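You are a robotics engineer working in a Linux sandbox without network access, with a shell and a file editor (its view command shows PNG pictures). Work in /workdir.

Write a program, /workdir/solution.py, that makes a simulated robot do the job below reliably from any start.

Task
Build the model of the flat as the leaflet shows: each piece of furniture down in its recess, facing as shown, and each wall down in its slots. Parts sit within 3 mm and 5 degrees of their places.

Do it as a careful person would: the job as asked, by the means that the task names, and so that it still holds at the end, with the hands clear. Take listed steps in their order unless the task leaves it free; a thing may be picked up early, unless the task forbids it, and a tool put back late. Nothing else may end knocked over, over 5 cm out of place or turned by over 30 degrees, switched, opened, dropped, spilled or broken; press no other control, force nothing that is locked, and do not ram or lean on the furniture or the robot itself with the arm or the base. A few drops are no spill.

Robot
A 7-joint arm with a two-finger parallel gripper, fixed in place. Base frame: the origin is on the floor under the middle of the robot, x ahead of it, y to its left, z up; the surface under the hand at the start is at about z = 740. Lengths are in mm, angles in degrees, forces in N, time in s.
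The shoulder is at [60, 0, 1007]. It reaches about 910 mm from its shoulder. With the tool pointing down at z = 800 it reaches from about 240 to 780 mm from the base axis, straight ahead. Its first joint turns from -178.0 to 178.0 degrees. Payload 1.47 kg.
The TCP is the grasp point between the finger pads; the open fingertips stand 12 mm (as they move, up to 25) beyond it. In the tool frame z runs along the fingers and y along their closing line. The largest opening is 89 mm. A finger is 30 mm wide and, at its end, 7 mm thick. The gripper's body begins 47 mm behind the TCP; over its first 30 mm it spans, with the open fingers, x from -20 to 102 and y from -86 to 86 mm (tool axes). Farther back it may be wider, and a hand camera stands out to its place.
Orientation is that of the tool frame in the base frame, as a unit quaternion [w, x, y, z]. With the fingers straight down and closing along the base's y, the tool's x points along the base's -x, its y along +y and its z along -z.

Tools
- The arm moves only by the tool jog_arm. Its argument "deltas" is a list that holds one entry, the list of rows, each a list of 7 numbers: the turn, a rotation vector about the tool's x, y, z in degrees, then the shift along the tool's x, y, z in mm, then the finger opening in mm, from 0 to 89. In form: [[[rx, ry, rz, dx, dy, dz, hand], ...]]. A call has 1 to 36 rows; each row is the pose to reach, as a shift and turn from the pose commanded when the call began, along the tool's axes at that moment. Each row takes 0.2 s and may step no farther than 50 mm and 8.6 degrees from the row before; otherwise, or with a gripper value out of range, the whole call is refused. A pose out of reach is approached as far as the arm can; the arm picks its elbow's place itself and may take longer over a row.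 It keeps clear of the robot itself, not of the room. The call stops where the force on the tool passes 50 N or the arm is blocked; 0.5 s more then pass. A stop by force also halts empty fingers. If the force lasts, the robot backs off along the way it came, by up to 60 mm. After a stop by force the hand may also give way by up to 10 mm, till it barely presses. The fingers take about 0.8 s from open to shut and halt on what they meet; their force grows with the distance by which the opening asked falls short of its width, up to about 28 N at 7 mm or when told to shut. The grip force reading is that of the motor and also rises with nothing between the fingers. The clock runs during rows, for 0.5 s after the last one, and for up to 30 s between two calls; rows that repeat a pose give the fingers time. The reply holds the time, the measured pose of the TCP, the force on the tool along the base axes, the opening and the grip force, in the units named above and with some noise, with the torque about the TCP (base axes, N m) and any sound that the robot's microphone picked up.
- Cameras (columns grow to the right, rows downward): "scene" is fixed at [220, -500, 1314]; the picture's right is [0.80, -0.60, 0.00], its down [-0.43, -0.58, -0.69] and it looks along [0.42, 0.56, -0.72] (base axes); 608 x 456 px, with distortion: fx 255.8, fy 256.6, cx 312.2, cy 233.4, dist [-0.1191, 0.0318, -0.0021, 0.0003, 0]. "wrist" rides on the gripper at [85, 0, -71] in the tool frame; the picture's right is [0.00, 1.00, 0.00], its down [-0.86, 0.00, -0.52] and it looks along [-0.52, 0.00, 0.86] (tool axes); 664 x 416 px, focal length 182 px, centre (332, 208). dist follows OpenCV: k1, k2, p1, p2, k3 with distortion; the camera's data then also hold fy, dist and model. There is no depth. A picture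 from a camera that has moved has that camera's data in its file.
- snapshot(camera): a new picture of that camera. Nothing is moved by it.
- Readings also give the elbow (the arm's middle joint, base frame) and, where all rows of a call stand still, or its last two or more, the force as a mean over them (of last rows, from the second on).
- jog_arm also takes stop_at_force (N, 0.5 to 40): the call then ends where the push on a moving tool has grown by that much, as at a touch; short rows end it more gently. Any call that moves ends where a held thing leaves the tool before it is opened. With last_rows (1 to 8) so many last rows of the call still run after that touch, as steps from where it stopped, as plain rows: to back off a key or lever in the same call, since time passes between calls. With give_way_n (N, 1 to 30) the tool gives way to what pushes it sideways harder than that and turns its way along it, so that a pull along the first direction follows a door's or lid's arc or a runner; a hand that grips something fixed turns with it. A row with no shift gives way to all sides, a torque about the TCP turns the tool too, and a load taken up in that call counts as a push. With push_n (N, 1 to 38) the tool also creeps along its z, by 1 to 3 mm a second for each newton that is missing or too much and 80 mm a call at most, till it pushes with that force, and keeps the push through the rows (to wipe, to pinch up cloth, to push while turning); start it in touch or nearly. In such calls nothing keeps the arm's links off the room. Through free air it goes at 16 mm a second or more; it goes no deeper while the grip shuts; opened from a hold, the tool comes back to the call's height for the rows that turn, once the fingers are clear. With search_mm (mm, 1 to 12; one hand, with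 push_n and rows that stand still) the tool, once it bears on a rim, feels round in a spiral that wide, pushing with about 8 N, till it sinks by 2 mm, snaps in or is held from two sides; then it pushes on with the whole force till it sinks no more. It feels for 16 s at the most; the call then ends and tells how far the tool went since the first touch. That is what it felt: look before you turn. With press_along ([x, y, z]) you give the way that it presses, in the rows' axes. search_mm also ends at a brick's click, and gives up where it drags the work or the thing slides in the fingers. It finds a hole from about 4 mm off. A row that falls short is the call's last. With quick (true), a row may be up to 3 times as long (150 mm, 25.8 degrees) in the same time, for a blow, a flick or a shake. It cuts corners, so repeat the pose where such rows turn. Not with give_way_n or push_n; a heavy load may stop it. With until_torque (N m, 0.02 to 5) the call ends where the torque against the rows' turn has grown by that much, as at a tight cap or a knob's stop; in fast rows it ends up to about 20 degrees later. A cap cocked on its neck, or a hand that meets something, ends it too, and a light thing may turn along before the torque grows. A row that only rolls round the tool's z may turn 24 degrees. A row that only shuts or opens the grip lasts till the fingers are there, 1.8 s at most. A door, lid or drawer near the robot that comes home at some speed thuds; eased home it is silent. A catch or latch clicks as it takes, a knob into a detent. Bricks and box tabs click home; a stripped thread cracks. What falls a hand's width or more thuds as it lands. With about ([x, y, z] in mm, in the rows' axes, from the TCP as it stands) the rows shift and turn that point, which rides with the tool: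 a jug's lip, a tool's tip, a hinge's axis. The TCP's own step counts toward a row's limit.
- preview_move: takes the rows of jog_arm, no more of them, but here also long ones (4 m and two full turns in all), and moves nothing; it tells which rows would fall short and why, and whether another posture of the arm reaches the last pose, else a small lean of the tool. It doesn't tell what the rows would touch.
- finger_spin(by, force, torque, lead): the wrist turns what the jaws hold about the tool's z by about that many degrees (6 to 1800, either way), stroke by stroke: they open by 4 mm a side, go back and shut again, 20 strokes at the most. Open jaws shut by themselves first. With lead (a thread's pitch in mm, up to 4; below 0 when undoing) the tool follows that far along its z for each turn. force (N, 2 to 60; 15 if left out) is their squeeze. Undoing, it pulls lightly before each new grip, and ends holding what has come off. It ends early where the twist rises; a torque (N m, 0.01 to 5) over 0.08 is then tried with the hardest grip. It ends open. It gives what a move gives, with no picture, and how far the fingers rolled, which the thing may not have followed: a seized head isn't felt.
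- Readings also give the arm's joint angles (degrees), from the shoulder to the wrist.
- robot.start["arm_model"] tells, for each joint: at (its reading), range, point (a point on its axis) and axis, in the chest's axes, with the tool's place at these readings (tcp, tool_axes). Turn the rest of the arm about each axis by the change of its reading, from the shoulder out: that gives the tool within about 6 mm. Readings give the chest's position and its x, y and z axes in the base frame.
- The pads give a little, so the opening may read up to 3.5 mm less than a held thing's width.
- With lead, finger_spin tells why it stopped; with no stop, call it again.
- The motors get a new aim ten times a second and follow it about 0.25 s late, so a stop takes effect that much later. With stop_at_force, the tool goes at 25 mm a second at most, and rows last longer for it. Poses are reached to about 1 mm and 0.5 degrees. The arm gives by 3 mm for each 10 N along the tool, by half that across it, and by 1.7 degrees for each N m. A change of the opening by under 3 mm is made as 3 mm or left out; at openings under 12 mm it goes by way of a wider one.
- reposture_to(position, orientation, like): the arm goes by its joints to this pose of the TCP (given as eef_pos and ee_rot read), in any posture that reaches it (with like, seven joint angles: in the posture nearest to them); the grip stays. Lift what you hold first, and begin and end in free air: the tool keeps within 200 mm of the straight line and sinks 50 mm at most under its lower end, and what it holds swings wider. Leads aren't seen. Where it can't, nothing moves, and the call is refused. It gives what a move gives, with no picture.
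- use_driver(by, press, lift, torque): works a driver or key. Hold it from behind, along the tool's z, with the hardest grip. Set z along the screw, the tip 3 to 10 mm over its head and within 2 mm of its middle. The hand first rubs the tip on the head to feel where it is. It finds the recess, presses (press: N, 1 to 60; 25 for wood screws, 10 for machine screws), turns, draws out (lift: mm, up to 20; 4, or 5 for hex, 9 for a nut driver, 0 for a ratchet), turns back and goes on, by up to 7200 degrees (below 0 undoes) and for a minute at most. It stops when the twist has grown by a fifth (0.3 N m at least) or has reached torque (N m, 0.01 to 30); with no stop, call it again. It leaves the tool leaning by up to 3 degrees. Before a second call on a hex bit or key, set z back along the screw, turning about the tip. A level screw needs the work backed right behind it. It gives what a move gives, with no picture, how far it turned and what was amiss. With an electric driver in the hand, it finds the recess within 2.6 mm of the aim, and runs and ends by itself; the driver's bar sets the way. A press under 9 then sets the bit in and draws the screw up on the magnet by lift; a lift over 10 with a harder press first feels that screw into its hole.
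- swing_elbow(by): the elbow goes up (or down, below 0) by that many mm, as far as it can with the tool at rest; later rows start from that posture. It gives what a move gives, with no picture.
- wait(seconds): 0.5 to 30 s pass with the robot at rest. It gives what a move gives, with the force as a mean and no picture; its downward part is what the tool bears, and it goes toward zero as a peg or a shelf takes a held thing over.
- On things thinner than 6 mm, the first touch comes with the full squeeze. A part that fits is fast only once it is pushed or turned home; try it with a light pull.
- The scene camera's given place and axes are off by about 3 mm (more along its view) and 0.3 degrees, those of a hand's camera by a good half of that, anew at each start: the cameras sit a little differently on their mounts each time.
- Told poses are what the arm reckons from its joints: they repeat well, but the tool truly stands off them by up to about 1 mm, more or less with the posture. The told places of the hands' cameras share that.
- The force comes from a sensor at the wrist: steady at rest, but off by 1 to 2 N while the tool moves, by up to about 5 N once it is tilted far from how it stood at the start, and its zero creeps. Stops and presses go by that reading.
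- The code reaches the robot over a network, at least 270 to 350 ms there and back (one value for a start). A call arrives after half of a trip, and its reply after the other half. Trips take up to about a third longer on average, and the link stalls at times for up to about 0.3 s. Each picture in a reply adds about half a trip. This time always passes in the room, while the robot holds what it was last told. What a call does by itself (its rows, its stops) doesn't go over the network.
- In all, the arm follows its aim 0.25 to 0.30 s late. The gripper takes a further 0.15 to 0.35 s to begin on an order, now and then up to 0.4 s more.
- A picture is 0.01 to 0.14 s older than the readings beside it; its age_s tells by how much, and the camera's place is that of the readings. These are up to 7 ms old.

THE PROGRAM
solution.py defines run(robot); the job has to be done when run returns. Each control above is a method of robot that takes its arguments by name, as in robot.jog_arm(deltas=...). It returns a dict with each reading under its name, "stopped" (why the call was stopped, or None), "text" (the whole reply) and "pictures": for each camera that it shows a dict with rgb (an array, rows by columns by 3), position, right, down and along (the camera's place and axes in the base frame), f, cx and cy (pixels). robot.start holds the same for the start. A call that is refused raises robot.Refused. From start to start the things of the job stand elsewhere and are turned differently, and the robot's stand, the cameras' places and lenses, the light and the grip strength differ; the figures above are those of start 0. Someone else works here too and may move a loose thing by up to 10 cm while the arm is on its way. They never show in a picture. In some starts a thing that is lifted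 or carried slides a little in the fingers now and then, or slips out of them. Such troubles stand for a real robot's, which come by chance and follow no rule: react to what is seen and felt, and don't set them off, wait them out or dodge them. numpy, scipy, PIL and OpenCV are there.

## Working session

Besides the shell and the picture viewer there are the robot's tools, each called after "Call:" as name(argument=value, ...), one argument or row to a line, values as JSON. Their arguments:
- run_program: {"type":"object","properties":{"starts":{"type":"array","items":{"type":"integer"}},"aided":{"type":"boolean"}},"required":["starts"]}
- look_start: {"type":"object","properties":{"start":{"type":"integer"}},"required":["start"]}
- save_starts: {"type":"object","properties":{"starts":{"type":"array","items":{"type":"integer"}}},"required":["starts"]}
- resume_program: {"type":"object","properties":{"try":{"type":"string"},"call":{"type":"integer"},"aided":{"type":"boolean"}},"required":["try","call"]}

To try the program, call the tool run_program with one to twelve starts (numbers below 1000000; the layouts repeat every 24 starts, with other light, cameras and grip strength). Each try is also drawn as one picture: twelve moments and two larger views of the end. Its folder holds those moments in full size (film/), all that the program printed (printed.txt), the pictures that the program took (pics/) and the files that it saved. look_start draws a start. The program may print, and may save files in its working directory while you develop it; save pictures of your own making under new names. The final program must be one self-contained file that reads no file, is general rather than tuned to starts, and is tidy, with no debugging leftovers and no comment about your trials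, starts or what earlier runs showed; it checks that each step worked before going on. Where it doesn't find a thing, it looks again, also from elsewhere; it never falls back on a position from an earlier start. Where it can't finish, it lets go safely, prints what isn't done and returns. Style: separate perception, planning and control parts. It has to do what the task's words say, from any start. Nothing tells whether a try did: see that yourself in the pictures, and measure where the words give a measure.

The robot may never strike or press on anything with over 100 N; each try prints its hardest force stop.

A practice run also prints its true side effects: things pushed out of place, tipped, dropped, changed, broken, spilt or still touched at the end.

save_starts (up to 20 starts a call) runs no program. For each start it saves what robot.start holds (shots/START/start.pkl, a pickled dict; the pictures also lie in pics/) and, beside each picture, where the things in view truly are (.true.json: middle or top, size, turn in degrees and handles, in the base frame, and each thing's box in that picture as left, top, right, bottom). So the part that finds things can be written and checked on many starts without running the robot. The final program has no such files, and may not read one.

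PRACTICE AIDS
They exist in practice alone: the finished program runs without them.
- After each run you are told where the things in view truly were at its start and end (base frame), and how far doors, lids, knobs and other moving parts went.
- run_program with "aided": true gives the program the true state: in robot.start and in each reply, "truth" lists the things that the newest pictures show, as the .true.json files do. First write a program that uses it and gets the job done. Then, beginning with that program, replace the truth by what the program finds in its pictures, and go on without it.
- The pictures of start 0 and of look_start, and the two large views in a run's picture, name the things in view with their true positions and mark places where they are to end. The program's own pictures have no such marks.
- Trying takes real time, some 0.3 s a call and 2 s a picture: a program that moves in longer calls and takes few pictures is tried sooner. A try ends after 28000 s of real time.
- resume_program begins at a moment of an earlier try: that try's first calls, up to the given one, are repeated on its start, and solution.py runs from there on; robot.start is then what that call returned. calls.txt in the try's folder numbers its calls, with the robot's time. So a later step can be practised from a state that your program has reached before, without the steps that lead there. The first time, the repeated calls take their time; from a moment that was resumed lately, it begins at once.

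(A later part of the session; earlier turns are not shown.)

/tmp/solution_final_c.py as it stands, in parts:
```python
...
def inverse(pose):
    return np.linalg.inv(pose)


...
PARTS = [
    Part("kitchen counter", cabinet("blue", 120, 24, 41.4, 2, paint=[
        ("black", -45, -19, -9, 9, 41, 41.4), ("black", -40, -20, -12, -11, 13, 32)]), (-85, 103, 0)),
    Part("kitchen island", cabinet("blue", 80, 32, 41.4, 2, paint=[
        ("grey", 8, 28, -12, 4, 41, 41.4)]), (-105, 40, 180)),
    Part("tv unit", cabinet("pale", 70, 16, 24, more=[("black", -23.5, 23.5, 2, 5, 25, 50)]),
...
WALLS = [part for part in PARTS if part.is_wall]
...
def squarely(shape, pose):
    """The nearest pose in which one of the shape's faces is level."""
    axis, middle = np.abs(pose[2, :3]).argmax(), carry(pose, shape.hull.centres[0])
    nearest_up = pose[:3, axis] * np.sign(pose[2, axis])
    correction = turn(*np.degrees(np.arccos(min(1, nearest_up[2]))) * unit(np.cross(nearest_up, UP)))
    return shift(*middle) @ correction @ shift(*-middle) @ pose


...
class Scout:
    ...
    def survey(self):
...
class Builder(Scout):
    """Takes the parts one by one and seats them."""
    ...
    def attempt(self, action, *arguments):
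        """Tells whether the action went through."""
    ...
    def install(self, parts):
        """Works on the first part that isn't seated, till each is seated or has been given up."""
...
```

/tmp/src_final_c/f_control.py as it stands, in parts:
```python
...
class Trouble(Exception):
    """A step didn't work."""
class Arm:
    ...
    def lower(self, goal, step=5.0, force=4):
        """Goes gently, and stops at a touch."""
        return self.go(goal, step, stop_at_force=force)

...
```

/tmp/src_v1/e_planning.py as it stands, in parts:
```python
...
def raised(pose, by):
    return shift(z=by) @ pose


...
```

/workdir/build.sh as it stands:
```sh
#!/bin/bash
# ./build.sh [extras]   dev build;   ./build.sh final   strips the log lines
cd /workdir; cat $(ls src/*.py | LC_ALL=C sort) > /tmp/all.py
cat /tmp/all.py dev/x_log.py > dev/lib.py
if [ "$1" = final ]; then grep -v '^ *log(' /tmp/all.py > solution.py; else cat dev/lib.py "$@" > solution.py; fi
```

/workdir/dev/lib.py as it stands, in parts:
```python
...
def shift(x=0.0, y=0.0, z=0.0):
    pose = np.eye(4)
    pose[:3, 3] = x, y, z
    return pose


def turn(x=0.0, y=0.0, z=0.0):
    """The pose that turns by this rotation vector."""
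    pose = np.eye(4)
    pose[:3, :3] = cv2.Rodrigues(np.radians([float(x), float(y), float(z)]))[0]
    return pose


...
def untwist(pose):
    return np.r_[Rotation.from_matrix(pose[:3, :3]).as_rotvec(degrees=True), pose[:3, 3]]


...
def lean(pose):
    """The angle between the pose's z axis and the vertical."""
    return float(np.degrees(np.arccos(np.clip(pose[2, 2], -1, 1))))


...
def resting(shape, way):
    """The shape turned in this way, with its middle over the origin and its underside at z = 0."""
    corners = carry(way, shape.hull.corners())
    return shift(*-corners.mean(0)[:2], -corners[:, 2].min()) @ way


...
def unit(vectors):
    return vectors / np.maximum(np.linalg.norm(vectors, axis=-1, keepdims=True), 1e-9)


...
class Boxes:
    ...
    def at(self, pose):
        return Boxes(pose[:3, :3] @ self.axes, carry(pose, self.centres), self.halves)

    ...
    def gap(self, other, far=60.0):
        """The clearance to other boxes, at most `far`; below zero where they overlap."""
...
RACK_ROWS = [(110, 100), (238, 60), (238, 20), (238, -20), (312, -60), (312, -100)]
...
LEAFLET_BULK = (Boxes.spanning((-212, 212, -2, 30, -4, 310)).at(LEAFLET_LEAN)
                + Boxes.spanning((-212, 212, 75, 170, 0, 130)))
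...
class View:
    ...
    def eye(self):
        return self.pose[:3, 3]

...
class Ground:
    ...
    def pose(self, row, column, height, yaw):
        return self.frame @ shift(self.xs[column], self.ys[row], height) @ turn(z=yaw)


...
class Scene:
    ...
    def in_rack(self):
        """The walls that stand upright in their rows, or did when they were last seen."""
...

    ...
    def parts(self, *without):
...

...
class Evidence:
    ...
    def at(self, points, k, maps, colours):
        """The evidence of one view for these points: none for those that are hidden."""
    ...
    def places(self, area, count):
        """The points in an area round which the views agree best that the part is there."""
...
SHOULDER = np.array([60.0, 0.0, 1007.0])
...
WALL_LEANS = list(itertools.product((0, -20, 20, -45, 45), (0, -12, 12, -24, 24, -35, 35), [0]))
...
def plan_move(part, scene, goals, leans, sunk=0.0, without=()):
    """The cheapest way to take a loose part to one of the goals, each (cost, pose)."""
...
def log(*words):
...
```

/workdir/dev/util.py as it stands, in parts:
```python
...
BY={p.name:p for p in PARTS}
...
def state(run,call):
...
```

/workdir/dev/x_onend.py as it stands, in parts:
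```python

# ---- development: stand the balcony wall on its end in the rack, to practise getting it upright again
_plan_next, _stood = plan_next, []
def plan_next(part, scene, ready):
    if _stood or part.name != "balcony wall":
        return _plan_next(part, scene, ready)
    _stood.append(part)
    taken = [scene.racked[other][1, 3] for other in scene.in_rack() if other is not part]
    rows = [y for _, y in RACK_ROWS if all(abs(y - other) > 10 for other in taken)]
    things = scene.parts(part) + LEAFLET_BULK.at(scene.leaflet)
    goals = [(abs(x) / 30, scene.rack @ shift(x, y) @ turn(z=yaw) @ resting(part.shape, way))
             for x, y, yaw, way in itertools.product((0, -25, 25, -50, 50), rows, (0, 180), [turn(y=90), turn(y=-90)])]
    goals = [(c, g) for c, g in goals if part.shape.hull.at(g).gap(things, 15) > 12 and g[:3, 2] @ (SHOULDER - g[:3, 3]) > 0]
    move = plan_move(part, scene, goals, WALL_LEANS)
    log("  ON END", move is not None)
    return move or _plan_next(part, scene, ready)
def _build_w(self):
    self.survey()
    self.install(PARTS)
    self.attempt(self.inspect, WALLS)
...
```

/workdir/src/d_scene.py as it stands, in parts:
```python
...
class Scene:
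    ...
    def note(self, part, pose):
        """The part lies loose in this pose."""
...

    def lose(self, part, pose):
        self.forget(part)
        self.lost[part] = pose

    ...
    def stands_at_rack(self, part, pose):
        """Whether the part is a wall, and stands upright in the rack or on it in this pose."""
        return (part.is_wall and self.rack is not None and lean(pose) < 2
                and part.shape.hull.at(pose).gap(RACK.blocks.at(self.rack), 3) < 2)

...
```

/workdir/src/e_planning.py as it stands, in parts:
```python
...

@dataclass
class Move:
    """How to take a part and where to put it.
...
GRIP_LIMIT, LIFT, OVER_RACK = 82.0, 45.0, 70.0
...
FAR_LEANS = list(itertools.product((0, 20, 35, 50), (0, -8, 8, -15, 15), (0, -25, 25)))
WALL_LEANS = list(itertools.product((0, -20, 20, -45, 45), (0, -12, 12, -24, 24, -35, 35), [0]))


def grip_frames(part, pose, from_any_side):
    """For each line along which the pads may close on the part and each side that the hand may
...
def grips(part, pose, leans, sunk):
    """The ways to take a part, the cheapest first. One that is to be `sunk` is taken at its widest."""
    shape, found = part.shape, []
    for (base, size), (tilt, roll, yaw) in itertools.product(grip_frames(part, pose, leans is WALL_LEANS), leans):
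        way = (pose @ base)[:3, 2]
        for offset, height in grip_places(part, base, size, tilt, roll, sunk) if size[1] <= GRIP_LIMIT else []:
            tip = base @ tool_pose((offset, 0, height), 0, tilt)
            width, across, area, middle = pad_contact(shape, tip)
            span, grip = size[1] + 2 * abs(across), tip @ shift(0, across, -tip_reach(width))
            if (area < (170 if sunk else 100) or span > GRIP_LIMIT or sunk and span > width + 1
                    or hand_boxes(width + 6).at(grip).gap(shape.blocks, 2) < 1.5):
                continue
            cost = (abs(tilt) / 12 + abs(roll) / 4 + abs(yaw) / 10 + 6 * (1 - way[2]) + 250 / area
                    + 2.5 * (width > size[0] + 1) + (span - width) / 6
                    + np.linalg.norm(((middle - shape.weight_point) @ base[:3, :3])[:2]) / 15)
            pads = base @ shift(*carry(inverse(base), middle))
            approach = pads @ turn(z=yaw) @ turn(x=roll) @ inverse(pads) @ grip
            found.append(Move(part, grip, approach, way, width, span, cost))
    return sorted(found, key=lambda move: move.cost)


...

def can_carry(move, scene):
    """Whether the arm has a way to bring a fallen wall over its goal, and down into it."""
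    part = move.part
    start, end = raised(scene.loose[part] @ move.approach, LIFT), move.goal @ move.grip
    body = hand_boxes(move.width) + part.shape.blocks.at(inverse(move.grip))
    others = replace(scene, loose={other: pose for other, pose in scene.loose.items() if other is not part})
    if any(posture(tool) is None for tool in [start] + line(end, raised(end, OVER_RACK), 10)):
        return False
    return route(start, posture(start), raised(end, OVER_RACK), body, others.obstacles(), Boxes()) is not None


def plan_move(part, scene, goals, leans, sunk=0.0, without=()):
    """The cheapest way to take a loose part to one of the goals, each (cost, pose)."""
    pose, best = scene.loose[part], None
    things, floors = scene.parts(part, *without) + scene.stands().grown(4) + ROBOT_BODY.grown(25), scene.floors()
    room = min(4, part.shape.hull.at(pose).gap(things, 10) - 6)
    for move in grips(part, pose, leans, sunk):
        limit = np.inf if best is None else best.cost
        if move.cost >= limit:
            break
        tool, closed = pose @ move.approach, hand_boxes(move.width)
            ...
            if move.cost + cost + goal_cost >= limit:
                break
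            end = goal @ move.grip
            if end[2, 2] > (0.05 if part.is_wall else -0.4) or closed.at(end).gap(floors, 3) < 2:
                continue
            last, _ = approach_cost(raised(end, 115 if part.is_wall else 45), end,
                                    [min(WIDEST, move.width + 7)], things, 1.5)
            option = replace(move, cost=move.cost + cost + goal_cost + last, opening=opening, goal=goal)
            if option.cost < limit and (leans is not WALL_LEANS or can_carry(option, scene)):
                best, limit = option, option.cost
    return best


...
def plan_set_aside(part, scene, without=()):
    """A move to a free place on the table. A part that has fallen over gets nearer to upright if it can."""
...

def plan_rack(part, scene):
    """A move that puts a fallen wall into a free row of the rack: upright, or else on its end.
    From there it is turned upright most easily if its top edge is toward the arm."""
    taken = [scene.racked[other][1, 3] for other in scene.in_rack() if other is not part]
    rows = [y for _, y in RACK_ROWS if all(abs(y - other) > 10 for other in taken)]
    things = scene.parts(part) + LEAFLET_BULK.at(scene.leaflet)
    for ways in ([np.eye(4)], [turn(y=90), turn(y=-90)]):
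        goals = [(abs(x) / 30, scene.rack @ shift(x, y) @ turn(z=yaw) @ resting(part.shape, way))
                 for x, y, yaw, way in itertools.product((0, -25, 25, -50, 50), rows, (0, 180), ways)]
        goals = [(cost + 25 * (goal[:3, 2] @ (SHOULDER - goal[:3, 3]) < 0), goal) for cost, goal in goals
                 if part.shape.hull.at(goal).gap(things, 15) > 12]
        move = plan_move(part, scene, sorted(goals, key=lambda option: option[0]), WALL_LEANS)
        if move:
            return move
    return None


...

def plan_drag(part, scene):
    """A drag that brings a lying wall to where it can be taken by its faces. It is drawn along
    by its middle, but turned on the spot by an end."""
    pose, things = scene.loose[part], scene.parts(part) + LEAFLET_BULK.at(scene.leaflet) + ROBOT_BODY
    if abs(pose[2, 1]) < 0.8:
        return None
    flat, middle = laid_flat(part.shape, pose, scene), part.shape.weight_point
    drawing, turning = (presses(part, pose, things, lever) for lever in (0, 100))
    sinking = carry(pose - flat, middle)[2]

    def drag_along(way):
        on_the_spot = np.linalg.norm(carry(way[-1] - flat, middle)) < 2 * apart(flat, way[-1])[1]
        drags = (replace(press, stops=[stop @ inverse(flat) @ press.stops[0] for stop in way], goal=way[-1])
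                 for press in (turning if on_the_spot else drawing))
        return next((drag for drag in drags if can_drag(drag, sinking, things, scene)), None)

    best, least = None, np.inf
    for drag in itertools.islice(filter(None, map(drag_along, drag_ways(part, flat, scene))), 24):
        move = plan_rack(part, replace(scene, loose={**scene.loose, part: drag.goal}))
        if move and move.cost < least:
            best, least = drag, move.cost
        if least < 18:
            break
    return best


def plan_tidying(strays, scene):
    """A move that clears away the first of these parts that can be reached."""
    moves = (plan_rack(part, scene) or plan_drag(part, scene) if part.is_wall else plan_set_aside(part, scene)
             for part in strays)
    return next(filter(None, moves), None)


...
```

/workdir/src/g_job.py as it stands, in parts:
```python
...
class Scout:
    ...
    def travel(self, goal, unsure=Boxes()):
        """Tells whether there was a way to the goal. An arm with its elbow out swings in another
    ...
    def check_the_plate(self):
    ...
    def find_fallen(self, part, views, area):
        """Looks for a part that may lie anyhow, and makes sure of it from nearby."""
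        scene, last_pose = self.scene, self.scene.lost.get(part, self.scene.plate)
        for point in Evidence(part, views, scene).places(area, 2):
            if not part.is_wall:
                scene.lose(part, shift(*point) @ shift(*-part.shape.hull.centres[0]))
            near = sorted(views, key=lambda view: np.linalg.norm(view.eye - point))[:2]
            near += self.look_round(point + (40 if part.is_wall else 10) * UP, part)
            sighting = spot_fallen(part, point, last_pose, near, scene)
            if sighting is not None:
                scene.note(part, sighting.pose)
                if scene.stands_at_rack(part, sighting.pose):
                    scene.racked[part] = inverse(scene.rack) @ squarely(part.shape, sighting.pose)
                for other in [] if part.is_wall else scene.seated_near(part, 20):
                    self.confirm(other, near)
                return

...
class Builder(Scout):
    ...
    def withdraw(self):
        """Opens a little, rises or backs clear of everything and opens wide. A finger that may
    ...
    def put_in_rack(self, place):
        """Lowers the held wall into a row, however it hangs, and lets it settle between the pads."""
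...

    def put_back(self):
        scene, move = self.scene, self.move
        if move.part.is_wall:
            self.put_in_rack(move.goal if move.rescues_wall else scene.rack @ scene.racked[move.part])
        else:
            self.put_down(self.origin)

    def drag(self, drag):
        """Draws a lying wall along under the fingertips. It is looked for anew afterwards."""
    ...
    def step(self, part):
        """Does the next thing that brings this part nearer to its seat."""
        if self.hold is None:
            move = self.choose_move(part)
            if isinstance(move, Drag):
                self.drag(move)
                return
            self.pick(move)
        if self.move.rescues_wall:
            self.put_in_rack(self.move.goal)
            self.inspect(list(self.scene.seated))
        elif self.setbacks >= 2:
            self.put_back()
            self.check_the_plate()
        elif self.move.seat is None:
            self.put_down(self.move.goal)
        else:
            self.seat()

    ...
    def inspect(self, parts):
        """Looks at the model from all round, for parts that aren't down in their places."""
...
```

```bash
cd /workdir; ./build.sh dev/x_rec.py; cp /tmp/solution_final_c.py solution.py; cat > dev/t71.py <<'EOF'
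from util import *
import lib
SQ=[l for l in WALL_LEANS if l[1]==0]
def goals_of(part,scene,ways):
    taken=[scene.racked[o][1,3] for o in scene.in_rack() if o is not part]
    rows=[y for _,y in RACK_ROWS if all(abs(y-o)>10 for o in taken)]
    things=scene.parts(part)+LEAFLET_BULK.at(scene.leaflet)
    G=[(abs(x)/30,scene.rack@shift(x,y)@turn(z=yaw)@resting(part.shape,way),(x,round(y),yaw,k)) for x,y,yaw,(k,way) in itertools.product((0,-25,25,-50,50),rows,(0,180),enumerate(ways))]
    return sorted([g for g in G if part.shape.hull.at(g[1]).gap(things,15)>12],key=lambda g:g[0])
lib.WALL_LEANS[:]=SQ
run,call,name=sys.argv[1],int(sys.argv[2]),sys.argv[3]
scene,d=state(run,call); part=BY[name]
print(run,'rack',untwist(scene.rack)[2:], 'size',part.shape.size)
up=[g[:2] for g in goals_of(part,scene,[np.eye(4)])]
for c,g,key in goals_of(part,scene,[turn(y=90),turn(y=-90)]):
    if key[0] not in (0,-50,50): continue
    s=replace(scene,loose={**scene.loose,part:g}); t=time.time()
    m=plan_move(part,s,up,lib.WALL_LEANS)
    print(key,'toward',round(g[:3,2]@unit(SHOULDER-g[:3,3]),2),None if m is None else (round(m.cost,1),'tilt',round(180-lean(g@m.approach)),round(180-lean(m.goal@m.grip)),m.grip[:3,3]),round(time.time()-t,1),flush=True)
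EOF
(timeout 280 python3 dev/t71.py 049_start81 555 "balcony wall" > /tmp/a.txt 2>&1 &) ; timeout 280 python3 dev/t71.py 049_start87 572 "balcony wall" > /tmp/b.txt 2>&1; sleep 3; cat /tmp/a.txt /tmp/b.txt
```

```text
049_start81 rack [-161.66  639.89  286.78  748.41] size [312.   6. 100.]
(0, 100, 0, 0) toward 0.99 None 2.7
(0, 100, 0, 1) toward -0.99 None 1.2
(0, 100, 180, 0) toward -0.99 None 1.2
(0, 100, 180, 1) toward 0.99 None 2.6
(0, 60, 0, 0) toward 0.99 None 2.8
(0, 60, 0, 1) toward -0.98 None 1.2
(0, 60, 180, 0) toward -0.98 None 1.3
(0, 60, 180, 1) toward 0.99 None 2.7
(0, 20, 0, 0) toward 0.98 None 3.3
(0, 20, 0, 1) toward -0.98 None 1.3
(0, 20, 180, 0) toward -0.98 None 1.3
(0, 20, 180, 1) toward 0.98 None 3.2
(0, -20, 0, 0) toward 0.98 None 3.3
(0, -20, 0, 1) toward -0.97 None 1.2
(0, -20, 180, 0) toward -0.97 None 1.3
(0, -20, 180, 1) toward 0.98 None 3.3
(0, -60, 0, 0) toward 0.97 None 3.4
(0, -60, 0, 1) toward -0.96 None 1.2
(0, -60, 180, 0) toward -0.96 None 1.3
(0, -60, 180, 1) toward 0.97 None 3.4
(-50, 100, 0, 0) toward 0.99 (np.float64(28.5), 'tilt', 45, 45, array([-18.6 ,   0.  ,  97.39])) 2.9
(-50, 100, 0, 1) toward -0.99 None 1.0
(-50, 100, 180, 0) toward -0.99 None 1.0
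(-50, 100, 180, 1) toward 0.99 (np.float64(27.8), 'tilt', 45, 45, array([16.19, -0.  , 97.39])) 2.6
(-50, 60, 0, 0) toward 0.99 (np.float64(28.3), 'tilt', 45, 45, array([-18.6 ,   0.  ,  97.39])) 3.2
(-50, 60, 0, 1) toward -0.99 None 1.0
(-50, 60, 180, 0) toward -0.99 None 1.0
(-50, 60, 180, 1) toward 0.99 (np.float64(27.6), 'tilt', 45, 45, array([16.19, -0.  , 97.39])) 3.1
(-50, 20, 0, 0) toward 0.99 (np.float64(17.6), 'tilt', 45, 45, array([-18.6 ,   0.  ,  97.39])) 2.6
(-50, 20, 0, 1) toward -0.98 None 1.0
(-50, 20, 180, 0) toward -0.98 None 1.0
(-50, 20, 180, 1) toward 0.99 (np.float64(16.7), 'tilt', 45, 45, array([16.19, -0.  , 87.39])) 2.8
(-50, -20, 0, 0) toward 0.98 (np.float64(14.9), 'tilt', 45, 45, array([ 2.11,  0.  , 97.39])) 2.7
(-50, -20, 0, 1) toward -0.97 None 1.0
(-50, -20, 180, 0) toward -0.97 None 1.1
(-50, -20, 180, 1) toward 0.98 (np.float64(14.7), 'tilt', 45, 45, array([-2.11, -0.  , 97.39])) 2.7
(-50, -60, 0, 0) toward 0.97 (np.float64(14.9), 'tilt', 45, 45, array([ 2.11,  0.  , 97.39])) 2.7
(-50, -60, 0, 1) toward -0.96 None 1.2
(-50, -60, 180, 0) toward -0.96 None 1.1
(-50, -60, 180, 1) toward 0.97 (np.float64(14.8), 'tilt', 45, 45, array([-2.11, -0.  , 97.39])) 2.7
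(50, 100, 0, 0) toward 0.99 None 2.5
(50, 100, 0, 1) toward -0.98 None 1.5
(50, 100, 180, 0) toward -0.98 None 1.4
(50, 100, 180, 1) toward 0.99 None 2.4
(50, 60, 0, 0) toward 0.99 None 2.5
(50, 60, 0, 1) toward -0.98 None 1.4
(50, 60, 180, 0) toward -0.98 None 1.5
(50, 60, 180, 1) toward 0.99 None 2.6
(50, 20, 0, 0) toward 0.98 None 3.2
(50, 20, 0, 1) toward -0.97 None 1.5
(50, 20, 180, 0) toward -0.97 None 1.6
049_start87 rack [-127.23  134.66  684.68  747.86] size [312.   6. 100.]
(0, 100, 0, 0) toward 0.92 (np.float64(4.2), 'tilt', 45, 45, array([-143.39,    0.  ,   54.89])) 1.8
(0, 100, 0, 1) toward -0.89 None 1.3
(0, 100, 180, 0) toward -0.89 None 1.4
(0, 100, 180, 1) toward 0.92 (np.float64(4.2), 'tilt', 45, 45, array([143.39,  -0.  ,  54.89])) 2.6
(0, 60, 0, 0) toward 0.9 (np.float64(4.2), 'tilt', 45, 45, array([-143.39,    0.  ,   54.89])) 1.5
(0, 60, 0, 1) toward -0.87 None 1.2
(0, 60, 180, 0) toward -0.87 None 1.3
(0, 60, 180, 1) toward 0.9 (np.float64(4.2), 'tilt', 45, 45, array([143.39,  -0.  ,  54.89])) 2.6
(0, 20, 0, 0) toward 0.88 (np.float64(4.2), 'tilt', 45, 45, array([-143.39,    0.  ,   54.89])) 1.7
(0, 20, 0, 1) toward -0.84 None 1.2
(0, 20, 180, 0) toward -0.84 None 1.2
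(0, 20, 180, 1) toward 0.88 (np.float64(4.2), 'tilt', 45, 45, array([143.39,  -0.  ,  54.89])) 1.4
(0, -20, 0, 0) toward 0.85 (np.float64(4.2), 'tilt', 45, 45, array([-143.39,    0.  ,   54.89])) 4.2
(0, -20, 0, 1) toward -0.81 None 1.2
(0, -20, 180, 0) toward -0.81 None 1.2
(0, -20, 180, 1) toward 0.85 (np.float64(4.2), 'tilt', 45, 45, array([143.39,  -0.  ,  54.89])) 1.2
(0, -60, 0, 0) toward 0.83 (np.float64(4.2), 'tilt', 45, 45, array([-143.39,    0.  ,   54.89])) 3.8
(0, -60, 0, 1) toward -0.78 None 1.2
(0, -60, 180, 0) toward -0.78 None 1.2
(0, -60, 180, 1) toward 0.83 (np.float64(4.2), 'tilt', 45, 45, array([143.39,  -0.  ,  54.89])) 0.9
(-50, 100, 0, 0) toward 0.93 (np.float64(4.2), 'tilt', 45, 45, array([-143.39,    0.  ,   54.89])) 1.4
(-50, 100, 0, 1) toward -0.91 None 1.1
(-50, 100, 180, 0) toward -0.91 None 1.2
(-50, 100, 180, 1) toward 0.93 (np.float64(4.2), 'tilt', 45, 45, array([143.39,  -0.  ,  54.89])) 2.5
(-50, 60, 0, 0) toward 0.91 (np.float64(4.2), 'tilt', 45, 45, array([-143.39,    0.  ,   54.89])) 1.3
(-50, 60, 0, 1) toward -0.88 None 1.1
(-50, 60, 180, 0) toward -0.88 None 1.1
(-50, 60, 180, 1) toward 0.91 (np.float64(4.2), 'tilt', 45, 45, array([143.39,  -0.  ,  54.89])) 2.3
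(-50, 20, 0, 0) toward 0.89 (np.float64(4.2), 'tilt', 45, 45, array([-143.39,    0.  ,   54.89])) 1.1
(-50, 20, 0, 1) toward -0.86 None 1.1
(-50, 20, 180, 0) toward -0.86 None 1.1
(-50, 20, 180, 1) toward 0.89 (np.float64(4.2), 'tilt', 45, 45, array([143.39,  -0.  ,  54.89])) 1.0
(-50, -20, 0, 0) toward 0.87 (np.float64(4.2), 'tilt', 45, 45, array([-143.39,    0.  ,   54.89])) 1.1
(-50, -20, 0, 1) toward -0.84 None 1.1
(-50, -20, 180, 0) toward -0.84 None 1.1
(-50, -20, 180, 1) toward 0.87 (np.float64(4.2), 'tilt', 45, 45, array([143.39,  -0.  ,  54.89])) 0.7
(-50, -60, 0, 0) toward 0.85 (np.float64(4.2), 'tilt', 45, 45, array([-143.39,    0.  ,   54.89])) 3.7
(-50, -60, 0, 1) toward -0.81 None 1.0
(-50, -60, 180, 0) toward -0.81 None 1.1
(-50, -60, 180, 1) toward 0.85 (np.float64(4.2), 'tilt', 45, 45, array([143.39,  -0.  ,  54.89])) 0.6
(50, 100, 0, 0) toward 0.91 (np.float64(4.2), 'tilt', 45, 45, array([-143.39,    0.  ,   54.89])) 2.1
(50, 100, 0, 1) toward -0.87 None 1.8
(50, 100, 180, 0) toward -0.87 None 1.9
(50, 100, 180, 1) toward 0.91 (np.float64(4.2), 'tilt', 45, 45, array([143.39,  -0.  ,  54.89])) 3.0
(50, 60, 0, 0) toward 0.88 (np.float64(4.2), 'tilt', 45, 45, array([-143.39,    0.  ,   54.89])) 2.0
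(50, 60, 0, 1) toward -0.84 None 1.7
(50, 60, 180, 0) toward -0.84 None 1.7
(50, 60, 180, 1) toward 0.88 (np.float64(4.2), 'tilt', 45, 45, array([143.39,  -0.  ,  54.89])) 3.0
(50, 20, 0, 0) toward 0.86 (np.float64(4.2), 'tilt', 45, 45, array([-143.39,    0.  ,   54.89])) 2.0
(50, 20, 0, 1) toward -0.81 None 1.5
(50, 20, 180, 0) toward -0.81 None 1.5
(50, 20, 180, 1) toward 0.86 (np.float64(4.2), 'tilt', 45, 45, array([143.39,  -0.  ,  54.89])) 2.3
(50, -20, 0, 0) toward 0.84 (np.float64(4.2), 'tilt', 45, 45, array([-143.39,    0.  ,   54.89])) 3.8
(50, -20, 0, 1) toward -0.78 None 1.3
(50, -20, 180, 0) toward -0.78 None 1.3
(50, -20, 180, 1) toward 0.84 (np.float64(4.2), 'tilt', 45, 45, array([143.39,  -0.  ,  54.89])) 1.4
(50, -60, 0, 0) toward 0.81 (np.float64(4.2), 'tilt', 45, 45, array([-143.39,    0.  ,   54.89])) 3.7
(50, -60, 0, 1) toward -0.75 None 1.2
(50, -60, 180, 0) toward -0.75 None 1.2
(50, -60, 180, 1) toward 0.81 (np.float64(4.2), 'tilt', 45, 45, array([143.39,  -0.  ,  54.89])) 1.3
```

```bash
cd /workdir; python3 - <<'EOF'
import re
p='src/e_planning.py'; s=open(p).read()
s=s.replace('''WALL_LEANS = list(itertools.product((0, -20, 20, -45, 45), (0, -12, 12, -24, 24, -35, 35), [0]))
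''','''WALL_LEANS = list(itertools.product((0, -20, 20, -45, 45), (0, -12, 12, -24, 24, -35, 35), [0]))
SQUARE_LEANS = [(tilt, 0, 0) for tilt in (0, -20, 20, -45, 45)]
''')
s=s.replace('''    shape, found = part.shape, []
    for (base, size), (tilt, roll, yaw) in itertools.product(grip_frames(part, pose, leans is WALL_LEANS), leans):
''','''    shape, frames, found = part.shape, grip_frames(part, pose, part.is_wall and not sunk), []
    for (base, size), (tilt, roll, yaw) in itertools.product(frames, leans):
''')
s=s.replace('''(leans is not WALL_LEANS or can_carry(option, scene))''','''(sunk or not part.is_wall or can_carry(option, scene))''')
a=s.index('def plan_rack(part, scene):'); b=s.index('@dataclass\nclass Drag')
s=s[:a]+'''def rack_goals(part, scene, ways):
    """A wall's poses in the free rows of the rack, each with a cost, the cheapest first."""
    taken = [scene.racked[other][1, 3] for other in scene.in_rack() if other is not part]
    rows = [y for _, y in RACK_ROWS if all(abs(y - other) > 10 for other in taken)]
    things = scene.parts(part) + LEAFLET_BULK.at(scene.leaflet)
    goals = [(abs(x) / 30, scene.rack @ shift(x, y) @ turn(z=yaw) @ resting(part.shape, way))
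             for x, y, yaw, way in itertools.product((0, -25, 25, -50, 50), rows, (0, 180), ways)]
    return [(cost, goal) for cost, goal in goals if part.shape.hull.at(goal).gap(things, 15) > 12]


def plan_rack(part, scene, goals):
    """A move that brings a fallen wall to one of these places. Where the rack holds it, it can't turn in the jaws."""
    held_fast = scene.stands_at_rack(part, scene.loose[part])
    return plan_move(part, scene, goals, SQUARE_LEANS if held_fast else WALL_LEANS)


def end_goals(part, scene, upright):
    """The poses in which a wall stands on its end in the rack, its top edge toward the arm, and
    from which one more move brings it to an upright place. Their costs include that move's."""
    goals = []
    for cost, goal in rack_goals(part, scene, [turn(y=90), turn(y=-90)]):
        move = goal[:3, 2] @ (SHOULDER - goal[:3, 3]) > 0 and plan_rack(part, scene.with_part(part, goal), upright)
        if move:
            goals.append((cost + move.cost + 5, goal))
    return sorted(goals, key=lambda option: option[0])


'''+s[b:]
s=s.replace('''def plan_drag(part, scene):
    """A drag that brings a lying wall to where it can be taken by its faces. It is drawn along
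    by its middle, but turned on the spot by an end."""''','''def plan_drag(part, scene, goals):
    """A drag that brings a lying wall to where it can be taken by its faces, to one of the goals.
    It is drawn along by its middle, but turned on the spot by an end."""''')
s=s.replace('''        move = plan_rack(part, replace(scene, loose={**scene.loose, part: drag.goal}))
''','''        move = plan_rack(part, scene.with_part(part, drag.goal), goals)
''')
s=s.replace('''def plan_tidying(strays, scene):
    """A move that clears away the first of these parts that can be reached."""
    moves = (plan_rack(part, scene) or plan_drag(part, scene) if part.is_wall else plan_set_aside(part, scene)
             for part in strays)
''','''def plan_rescue(part, scene):
    """The next move for a fallen wall: upright into the rack if it can be, or else by way of its end."""
    upright = rack_goals(part, scene, [np.eye(4)])
    move = plan_rack(part, scene, upright)
    if move is None:
        goals = sorted(upright + end_goals(part, scene, upright), key=lambda option: option[0])
        move = plan_rack(part, scene, goals) or plan_drag(part, scene, goals)
    return move


def plan_tidying(strays, scene):
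    """A move that clears away the first of these parts that can be reached."""
    moves = (plan_rescue(part, scene) if part.is_wall else plan_set_aside(part, scene) for part in strays)
''')
open(p,'w').write(s)

p='src/d_scene.py'; s=open(p).read()
s=s.replace('''        """Whether the part is a wall, and stands upright in the rack or on it in this pose."""
        return (part.is_wall and self.rack is not None and lean(pose) < 2
''','''        """Whether the part is a wall, and stands on an edge in the rack or on it in this pose."""
        return (part.is_wall and self.rack is not None and abs(pose[2, 1]) < 0.15
''')
s=s.replace('''    def lose(self, part, pose):''','''    def with_part(self, part, pose):
        """The scene as it would be with a loose part in this pose."""
        return replace(self, loose={**self.loose, part: pose})

    def lose(self, part, pose):''')
open(p,'w').write(s)

p='src/g_job.py'; s=open(p).read()
s=s.replace('''                if scene.stands_at_rack(part, sighting.pose):
''','''                if scene.stands_at_rack(part, sighting.pose) and lean(sighting.pose) < 2:
''')
s=s.replace('''    def put_back(self):
        scene, move = self.scene, self.move
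        if move.part.is_wall:
            self.put_in_rack(move.goal if move.rescues_wall else scene.rack @ scene.racked[move.part])
        else:
''','''    def lay_back(self):
        """Returns a fallen wall to where it was taken from. It is to be taken in another way."""
        scene, part, tool = self.scene, self.move.part, self.origin @ self.move.approach
        if not self.travel(raised(tool, LIFT)):
            raise Trouble(f"there is no way back with the {part.name}")
        self.arm.lower(tool, 3)
        scene.lose(part, self.origin)
        scene.mishaps.append(tool)
        self.withdraw()

    def put_back(self):
        scene, move = self.scene, self.move
        if move.rescues_wall:
            self.lay_back()
        elif move.part.is_wall:
            self.put_in_rack(scene.rack @ scene.racked[move.part])
        else:
''')
s=s.replace('''        if self.move.rescues_wall:
            self.put_in_rack(self.move.goal)
            self.inspect(list(self.scene.seated))
        elif self.setbacks >= 2:
            self.put_back()
            self.check_the_plate()
''','''        if self.setbacks >= 2:
            self.put_back()
            self.check_the_plate()
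        elif self.move.rescues_wall:
            self.put_in_rack(self.move.goal)
            self.inspect(list(self.scene.seated))
''')
open(p,'w').write(s)
EOF
grep -n "plan_rack\|plan_drag\|WALL_LEANS" src/*.py dev/x_*.py; cat src/f_control.py; grep -n "depth" src/b_parts.py | head
```

```text
src/e_planning.py:227:WALL_LEANS = list(itertools.product((0, -20, 20, -45, 45), (0, -12, 12, -24, 24, -35, 35), [0]))
src/e_planning.py:461:def plan_rack(part, scene, goals):
src/e_planning.py:464:    return plan_move(part, scene, goals, SQUARE_LEANS if held_fast else WALL_LEANS)
src/e_planning.py:472:        move = goal[:3, 2] @ (SHOULDER - goal[:3, 3]) > 0 and plan_rack(part, scene.with_part(part, goal), upright)
src/e_planning.py:559:def plan_drag(part, scene, goals):
src/e_planning.py:577:        move = plan_rack(part, scene.with_part(part, drag.goal), goals)
src/e_planning.py:588:    move = plan_rack(part, scene, upright)
src/e_planning.py:591:        move = plan_rack(part, scene, goals) or plan_drag(part, scene, goals)
dev/x_onend.py:15:    move = plan_move(part, scene, goals, WALL_LEANS)


# ======================================================================================
# Control
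# ======================================================================================

class Trouble(Exception):
    """A step didn't work."""


class Arm:
    """The arm's controls, in terms of poses in the base frame."""

    def __init__(self, robot):
        self.robot = robot
        self.mount, self.offsets, self.settled = np.eye(4), [], True
        self._note(robot.start)
        self.aim, self.ask = self.pose, self.opening

    def _note(self, reply):
        w, x, y, z = reply["ee_rot"]
        self.pose = shift(*reply["eef_pos"])
        self.pose[:3, :3] = Rotation.from_quat([x, y, z, w]).as_matrix()
        self.opening, self.joints = reply["opening"], np.array(reply["joint angles"], float)
        self.force = np.array(reply.get("mean force", reply["force"]), float)
        self.text = reply["text"]
        self.stopped = reply["stopped"] or ("out of reach" if "out of reach" in self.text else None)
        log("    stop:", self.stopped[:110], self.force) if self.stopped else None
        if self.stopped and "left the tool" in self.stopped:
            self.aim = self.pose
            raise Trouble("the part slipped out of the fingers")

    def _aim_after_stop(self, path):
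        """A touch leaves the aim on the path, as far along as the tool got."""
        if "row's line" not in self.text or self.stopped == "out of reach":
            return self.pose
        fine = [pose for a, b in zip(path, path[1:]) for pose in [a] + line(a, b, 0.1, 0.1)]
        return min(fine, key=lambda pose: np.linalg.norm((pose - self.pose)[:3, 3]))

    def follow(self, poses, per_call=18, **guards):
        """Runs through closely spaced poses. Tells whether it got to the last one."""
        self.settled = True
        for first in range(0, len(poses), per_call):
            path = poses[first:first + per_call]
            rows = [[*map(float, untwist(inverse(self.aim) @ pose)), float(self.ask)] for pose in path]
            self._note(self.robot.jog_arm(deltas=[rows], **guards))
            if self.stopped:
                self.aim = self._aim_after_stop([self.aim] + path)
                return False
            self.aim = path[-1]
        return True

    def go(self, goal, step=30.0, **guards):
        return self.follow(line(self.aim, goal, step, 6.0) + [goal], **guards)

    def lower(self, goal, step=5.0, force=4):
        """Goes gently, and stops at a touch."""
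        return self.go(goal, step, stop_at_force=force)

    def wipe(self, stops, push):
        """Goes slowly from stop to stop, pressing along the fingers, and ends at the height that it finds."""
        legs = list(zip(stops, stops[1:]))
        length, angle = np.sum([apart(*leg) for leg in legs], axis=0)
        pace = max(1, (length / 6 + angle / 2) / 28)
        way = [pose for leg in legs for pose in line(*leg, 6 * pace, min(8, 2 * pace))]
        path = stops[:1] * 3 + way + stops[-1:] * 2
        done = self.follow([self.aim @ inverse(stops[0]) @ pose for pose in path], 36, push_n=push)
        self.aim = self.pose
        return done

    def rest(self, rows=2):
        return self.follow([self.aim] * rows)

    def set_opening(self, opening):
        opening = float(np.clip(opening, 0, WIDEST))
        if opening != self.ask or abs(opening - self.opening) > 3:
            self.ask = opening
            self.rest(3)

    def reposture(self, goal):
        """Goes to the pose by the joints, elbow up."""
        x, y, z, w = map(float, Rotation.from_matrix(goal[:3, :3]).as_quat())
        self.settled = False
        try:
            self._note(self.robot.reposture_to(
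                position=[float(v) for v in goal[:3, 3]], orientation=[w, x, y, z],
                like=[float(angle) for angle in posture(goal, -50)]))
        except self.robot.Refused:
            return self._swing(goal)
        self.aim = self.pose if self.stopped else goal
        return not self.stopped

    def _swing(self, goal):
        """Takes the way that the joints would take, in short straight steps."""
        log("  swing by rows")
        stops = [self.aim, *map(tool_at, np.linspace(self.joints, posture(goal, -50), 12)[1:-1]), goal]
        return self.follow([pose for a, b in zip(stops, stops[1:]) for pose in line(a, b, 30, 6)] + [goal])

    def look(self, camera="wrist"):
        if not self.settled:
            self.rest(1)
        picture = self.robot.snapshot(camera=camera)["pictures"][camera]
        if camera == "scene":
            return View(picture)
        return self._wrist_view(picture)

    def _wrist_view(self, picture):
        """The camera's told place is tied to the hand's, so that both tell of the same room."""
        self.offsets.append(np.array(picture["position"]) - carry(self.pose, CAMERA[:3, 3]))
        view = View(dict(picture, position=picture["position"] - np.median(self.offsets, axis=0)))
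        view.put_on_hand(self.opening, self.mount)
        return view
23:def cabinet(colour, length, depth, height, worktop=0.0, more=(), paint=()):
24:    x, y = length / 2, depth / 2
62:    def depth(self):
77:        return [shift(x, y, -self.depth) @ turn(z=yaw + more) for more in self.turns]
```

```bash
cd /workdir; python3 - <<'EOF'
p='src/e_planning.py'; s=open(p).read()
a=s.index('def can_carry(move, scene):'); b=s.index('def plan_move(')
carry_src=s[a:b]; s=s[:a]+s[b:]
s=s.replace('''def plan_move(part, scene, goals, leans, sunk=0.0, without=()):
    """The cheapest way to take a loose part to one of the goals, each (cost, pose)."""''','''def plan_move(part, scene, goals, leans, sunk=0.0, without=(), will_do=lambda move: True):
    """The cheapest way that will do to take a loose part to one of the goals, each (cost, pose)."""''')
s=s.replace('''(sunk or not part.is_wall or can_carry(option, scene))''','''will_do(option)''')
a=s.index('def plan_rack(part, scene, goals):'); b=s.index('@dataclass\nclass Drag')
s=s[:a]+carry_src+'''class Racking:
    """Plans how a fallen wall gets into the rack: upright, or else on its end with its top edge
    toward the arm, in a place from which one more move turns it upright."""

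    def __init__(self, part, scene):
        self.part, self.scene, self.turnable = part, scene, {}
        self.upright = rack_goals(part, scene, [np.eye(4)])
        self.on_end = [(cost + 10, goal) for cost, goal in rack_goals(part, scene, [turn(y=90), turn(y=-90)])
                       if goal[:3, 2] @ (SHOULDER - goal[:3, 3]) > 0]

    def plan(self, pose):
        return self._plan(pose, self.upright) or self._plan(pose, self.on_end)

    def _plan(self, pose, goals):
        """Where the rack holds the wall, it can't turn in the jaws and has to be taken squarely."""
        scene = replace(self.scene, loose={**self.scene.loose, self.part: pose})
        leans = SQUARE_LEANS if scene.stands_at_rack(self.part, pose) else WALL_LEANS
        return plan_move(self.part, scene, goals, leans,
                         will_do=lambda move: self._leads_on(move.goal) and can_carry(move, scene))

    def _leads_on(self, goal):
        key = goal.tobytes()
        if key not in self.turnable:
            self.turnable[key] = lean(goal) < 1 or self._plan(goal, self.upright) is not None
        return self.turnable[key]


'''+s[b:]
s=s.replace('''def plan_drag(part, scene, goals):
    """A drag that brings a lying wall to where it can be taken by its faces, to one of the goals.
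    It is drawn along by its middle, but turned on the spot by an end."""''','''def plan_drag(part, scene, racking):
    """A drag that brings a lying wall to where it can be taken by its faces. It is drawn along
    by its middle, but turned on the spot by an end."""''')
s=s.replace('''        move = plan_rack(part, scene.with_part(part, drag.goal), goals)
''','''        move = racking.plan(drag.goal)
''')
a=s.index('def plan_rescue('); b=s.index('def plan_tidying(')
s=s[:a]+'''def plan_rescue(part, scene):
    racking = Racking(part, scene)
    return racking.plan(scene.loose[part]) or plan_drag(part, scene, racking)


'''+s[b:]
open(p,'w').write(s)
p='src/d_scene.py'; s=open(p).read()
s=s.replace('''    def with_part(self, part, pose):
        """The scene as it would be with a loose part in this pose."""
        return replace(self, loose={**self.loose, part: pose})

''','')
open(p,'w').write(s)
p='dev/x_onend.py'
open(p,'w').write('''

# ---- development: stand the balcony wall on its end in the rack, to practise getting it upright again
_plan_next, _stood = plan_next, []
def plan_next(part, scene, ready):
    if _stood or part.name != "balcony wall":
        return _plan_next(part, scene, ready)
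    _stood.append(part)
    racking = Racking(part, scene)
    move = racking._plan(scene.loose[part], racking.on_end)
    log("  ON END", move is not None)
    return move or _plan_next(part, scene, ready)
def _build_w(self):
    self.survey()
    self.install(PARTS)
    self.attempt(self.inspect, WALLS)
Builder.build = _build_w
''')
EOF
./build.sh dev/x_rec.py; cp /tmp/solution_final_c.py solution.py
cat > dev/t72.py <<'EOF'
from util import *
run,call,name=sys.argv[1],int(sys.argv[2]),sys.argv[3]
scene,d=state(run,call); part=BY[name]
t=time.time(); R=Racking(part,scene); m=R._plan(scene.loose[part],R.on_end)
print(run,m and (round(m.cost,1),m.skew,untwist(inverse(scene.rack)@m.goal)[3:]),len(R.turnable),round(time.time()-t))
if m:
    scene.note(part,m.goal); scene.racked[part]=inverse(scene.rack)@m.goal
    t=time.time(); m=plan_rescue(part,scene); print('  next',m and (round(m.cost,1),m.skew,lean(m.goal),untwist(inverse(scene.rack)@m.goal)[3:],m.grip[:3,3]),round(time.time()-t))
EOF
(python3 dev/t72.py 049_start81 555 "balcony wall" > /tmp/a.txt 2>&1 &) ; python3 dev/t72.py 049_start87 572 "balcony wall"; python3 dev/t72.py 063_start92 524 "balcony wall"; sleep 60; cat /tmp/a.txt; cat dev/t69.py; ls dev/t6*.py
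```

```text
049_start87 (np.float64(12.4), 3.531125038440127e-31, array([-50., -60., 156.])) 5 6
  next (np.float64(4.2), 5.794823272447274e-31, 0.0085250895886937, array([ -0., -20.,   0.]), array([-143.39,    0.  ,   54.89])) 4
063_start92 (np.float64(24.7), 1.9992780591191174e-31, array([-50., -60., 156.])) 9 28
  next (np.float64(8.7), 5.794823272447274e-31, 0.010948854406291163, array([  0., -60.,   0.]), array([-153.39,    0.  ,  111.14])) 4
049_start81 (np.float64(20.4), 7.062250076880254e-31, array([-75., -60., 156.])) 4 5
  next (np.float64(15.9), 7.062250076880254e-31, 0.011920495354793054, array([-50., -60.,  -0.]), array([-18.6 ,   0.  ,  97.39])) 3
from s129 import *
scene,view=load(); part=BY['balcony wall']; back=BY['back wall']
def chain(pose):
    scene.note(part,pose)
    for i in range(4):
        t=time.time(); m=plan_tidying([part],scene)
        if m is None: print('  none'); break
        if isinstance(m,Drag): print('  drag to',untwist(inverse(scene.table)@m.goal)[3:],heading(inverse(scene.table)@m.goal),round(time.time()-t))
        else: print('  ',round(m.cost,1),'skew',round(m.skew),'lean',round(lean(m.goal)),'toward',round(m.goal[:3,2]@unit(SHOULDER-m.goal[:3,3]),2),untwist(inverse(scene.rack)@m.goal)[3:],m.grip[:3,3],m.grip[:3,2],round(time.time()-t),flush=True)
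        scene.note(part,m.goal)
        if lean(m.goal)<1: break
for first,near,pt in (((686,688),(691,694,697),(400,230,750)),((659,663),(667,670,674),(560,190,775))):
    last=shift(*pt); scene.lose(part,last)
    vs=[view(k) for k in first+near]
    s=spot_fallen(part,np.array(pt,float),last,vs,scene); print(untwist(s.pose),s.edges)
    pickle.dump(s.pose,open(f'/tmp/pose{first[0]}.pkl','wb'))
    chain(s.pose)
dev/t6.py
dev/t60.py
dev/t61.py
dev/t62.py
dev/t63.py
dev/t64.py
dev/t65.py
dev/t66.py
dev/t67.py
dev/t68.py
dev/t69.py
```

```bash
cd /workdir; timeout 500 python3 dev/t69.py 2>&1 | grep -v fallen; python3 dev/mkres.py 049_start81:555 049_start87:572 063_start92:524 && ./build.sh dev/x_rec.py /tmp/res.py dev/x_onend.py
```

```text
[ 89.58 -31.8  -17.84 447.18 320.81 756.86] 0.8075766686710764
   19.7 skew 0 lean 90 toward 0.97 [-75. -60. 156.] [-149.12    0.     52.16] [ 0.94 -0.   -0.34] 93
   15.9 skew 0 lean 0 toward 0.35 [-50. -60.   0.] [-18.6    0.    97.39] [ 0.71 -0.   -0.71] 3
[ 89.75  -2.84  -2.88 625.55 248.49 769.88] 0.8428277282086479
  drag to [-378.79 -139.48  -24.3 ] 6.158908734536264e-15 54
   7.4 skew 0 lean 0 toward 0.38 [  0. 100.  -0.] [ -1.21  -0.   104.6 ] [ 0.  0. -1.] 4
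049_start81 555 1096.2
049_start87 572 1073.3
063_start92 524 970.2
```

Call:
resume_program(
  try="049_start81",
  call=555,
)

```text
start 81: the program ran to its end; ended at 3611 s after 859 calls; force stops 0; side effects: none; picture: runs/071_start81/film.png
truly, at the start (base frame, mm): model sofa middle [459.0, -404.0, 757.0], turned -11.0 degrees; model coffee table middle [388.0, -496.0, 751.0], turned -120.0 degrees; model tv unit middle [564.0, -518.0, 765.0], turned -39.0 degrees; model bed middle [567.0, -359.0, 760.0], turned -100.0 degrees; model bathtub middle [544.0, -286.0, 754.0], turned 166.0 degrees; model washstand middle [819.0, -303.0, 760.0], turned -149.0 degrees; model desk middle [543.0, -432.0, 765.0], turned 17.0 degrees; model kitchen island middle [749.0, -105.0, 761.0], turned 93.0 degrees; model kitchen counter middle [806.0, -405.0, 761.0], turned 29.0 degrees; model larder middle [674.0, -350.0, 783.0], turned 124.0 degrees; model wardrobe middle [456.0, -490.0, 781.0], turned -34.0 degrees; model long inner wall middle [658.0, 229.0, 798.0], turned 18.0 degrees; model short inner wall middle [670.0, 191.0, 798.0], turned 18.0 degrees; model entrance wall middle [632.0, 305.0, 798.0], turned 18.0 degrees; model side wall middle [645.0, 267.0, 798.0], turned 18.0 degrees; model back wall middle [607.0, 381.0, 798.0], turned 18.0 degrees
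truly, at the end (base frame, mm): model coffee table middle [498.0, 15.0, 773.0], turned -127.0 degrees; model tv unit middle [493.0, 87.0, 786.0], turned 0.0 degrees; model bed middle [643.0, -172.0, 781.0], turned -90.0 degrees; model bathtub middle [121.0, -163.0, 61.0], turned -138.0 degrees; model washstand middle [463.0, -110.0, 781.0], turned 90.0 degrees; model desk middle [672.0, -112.0, 786.0], turned -90.0 degrees; model kitchen island middle [609.0, 55.0, 782.0], turned 90.0 degrees; model kitchen counter middle [671.0, 35.0, 782.0], turned -90.0 degrees; model larder middle [648.0, -65.0, 804.0], turned 180.0 degrees; model wardrobe middle [548.0, -169.0, 802.0], turned 90.0 degrees; model long inner wall middle [568.0, -85.0, 805.0], turned 0.0 degrees; model short inner wall middle [528.0, -144.0, 805.0], turned -90.0 degrees; model entrance wall middle [568.0, 103.0, 805.0], turned 0.0 degrees; model side wall middle [633.0, 617.0, 734.0], turned -58.0 degrees; model back wall middle [667.0, 193.0, 769.0], turned 5.0 degrees; model balcony wall middle [445.0, -50.0, 805.0], turned -90.0 degrees
Setback: the bathtub can't be reached
Setback: the side wall isn't under the fingers
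Setback: the side wall isn't under the fingers
Setback: the part slipped out of the fingers
Setback: the bathtub isn't to be found
Setback: the bathtub isn't to be found
Setback: the bathtub isn't to be found
Setback: the side wall can't be reached
Setback: the side wall can't be reached
Setback: the side wall can't be reached
```

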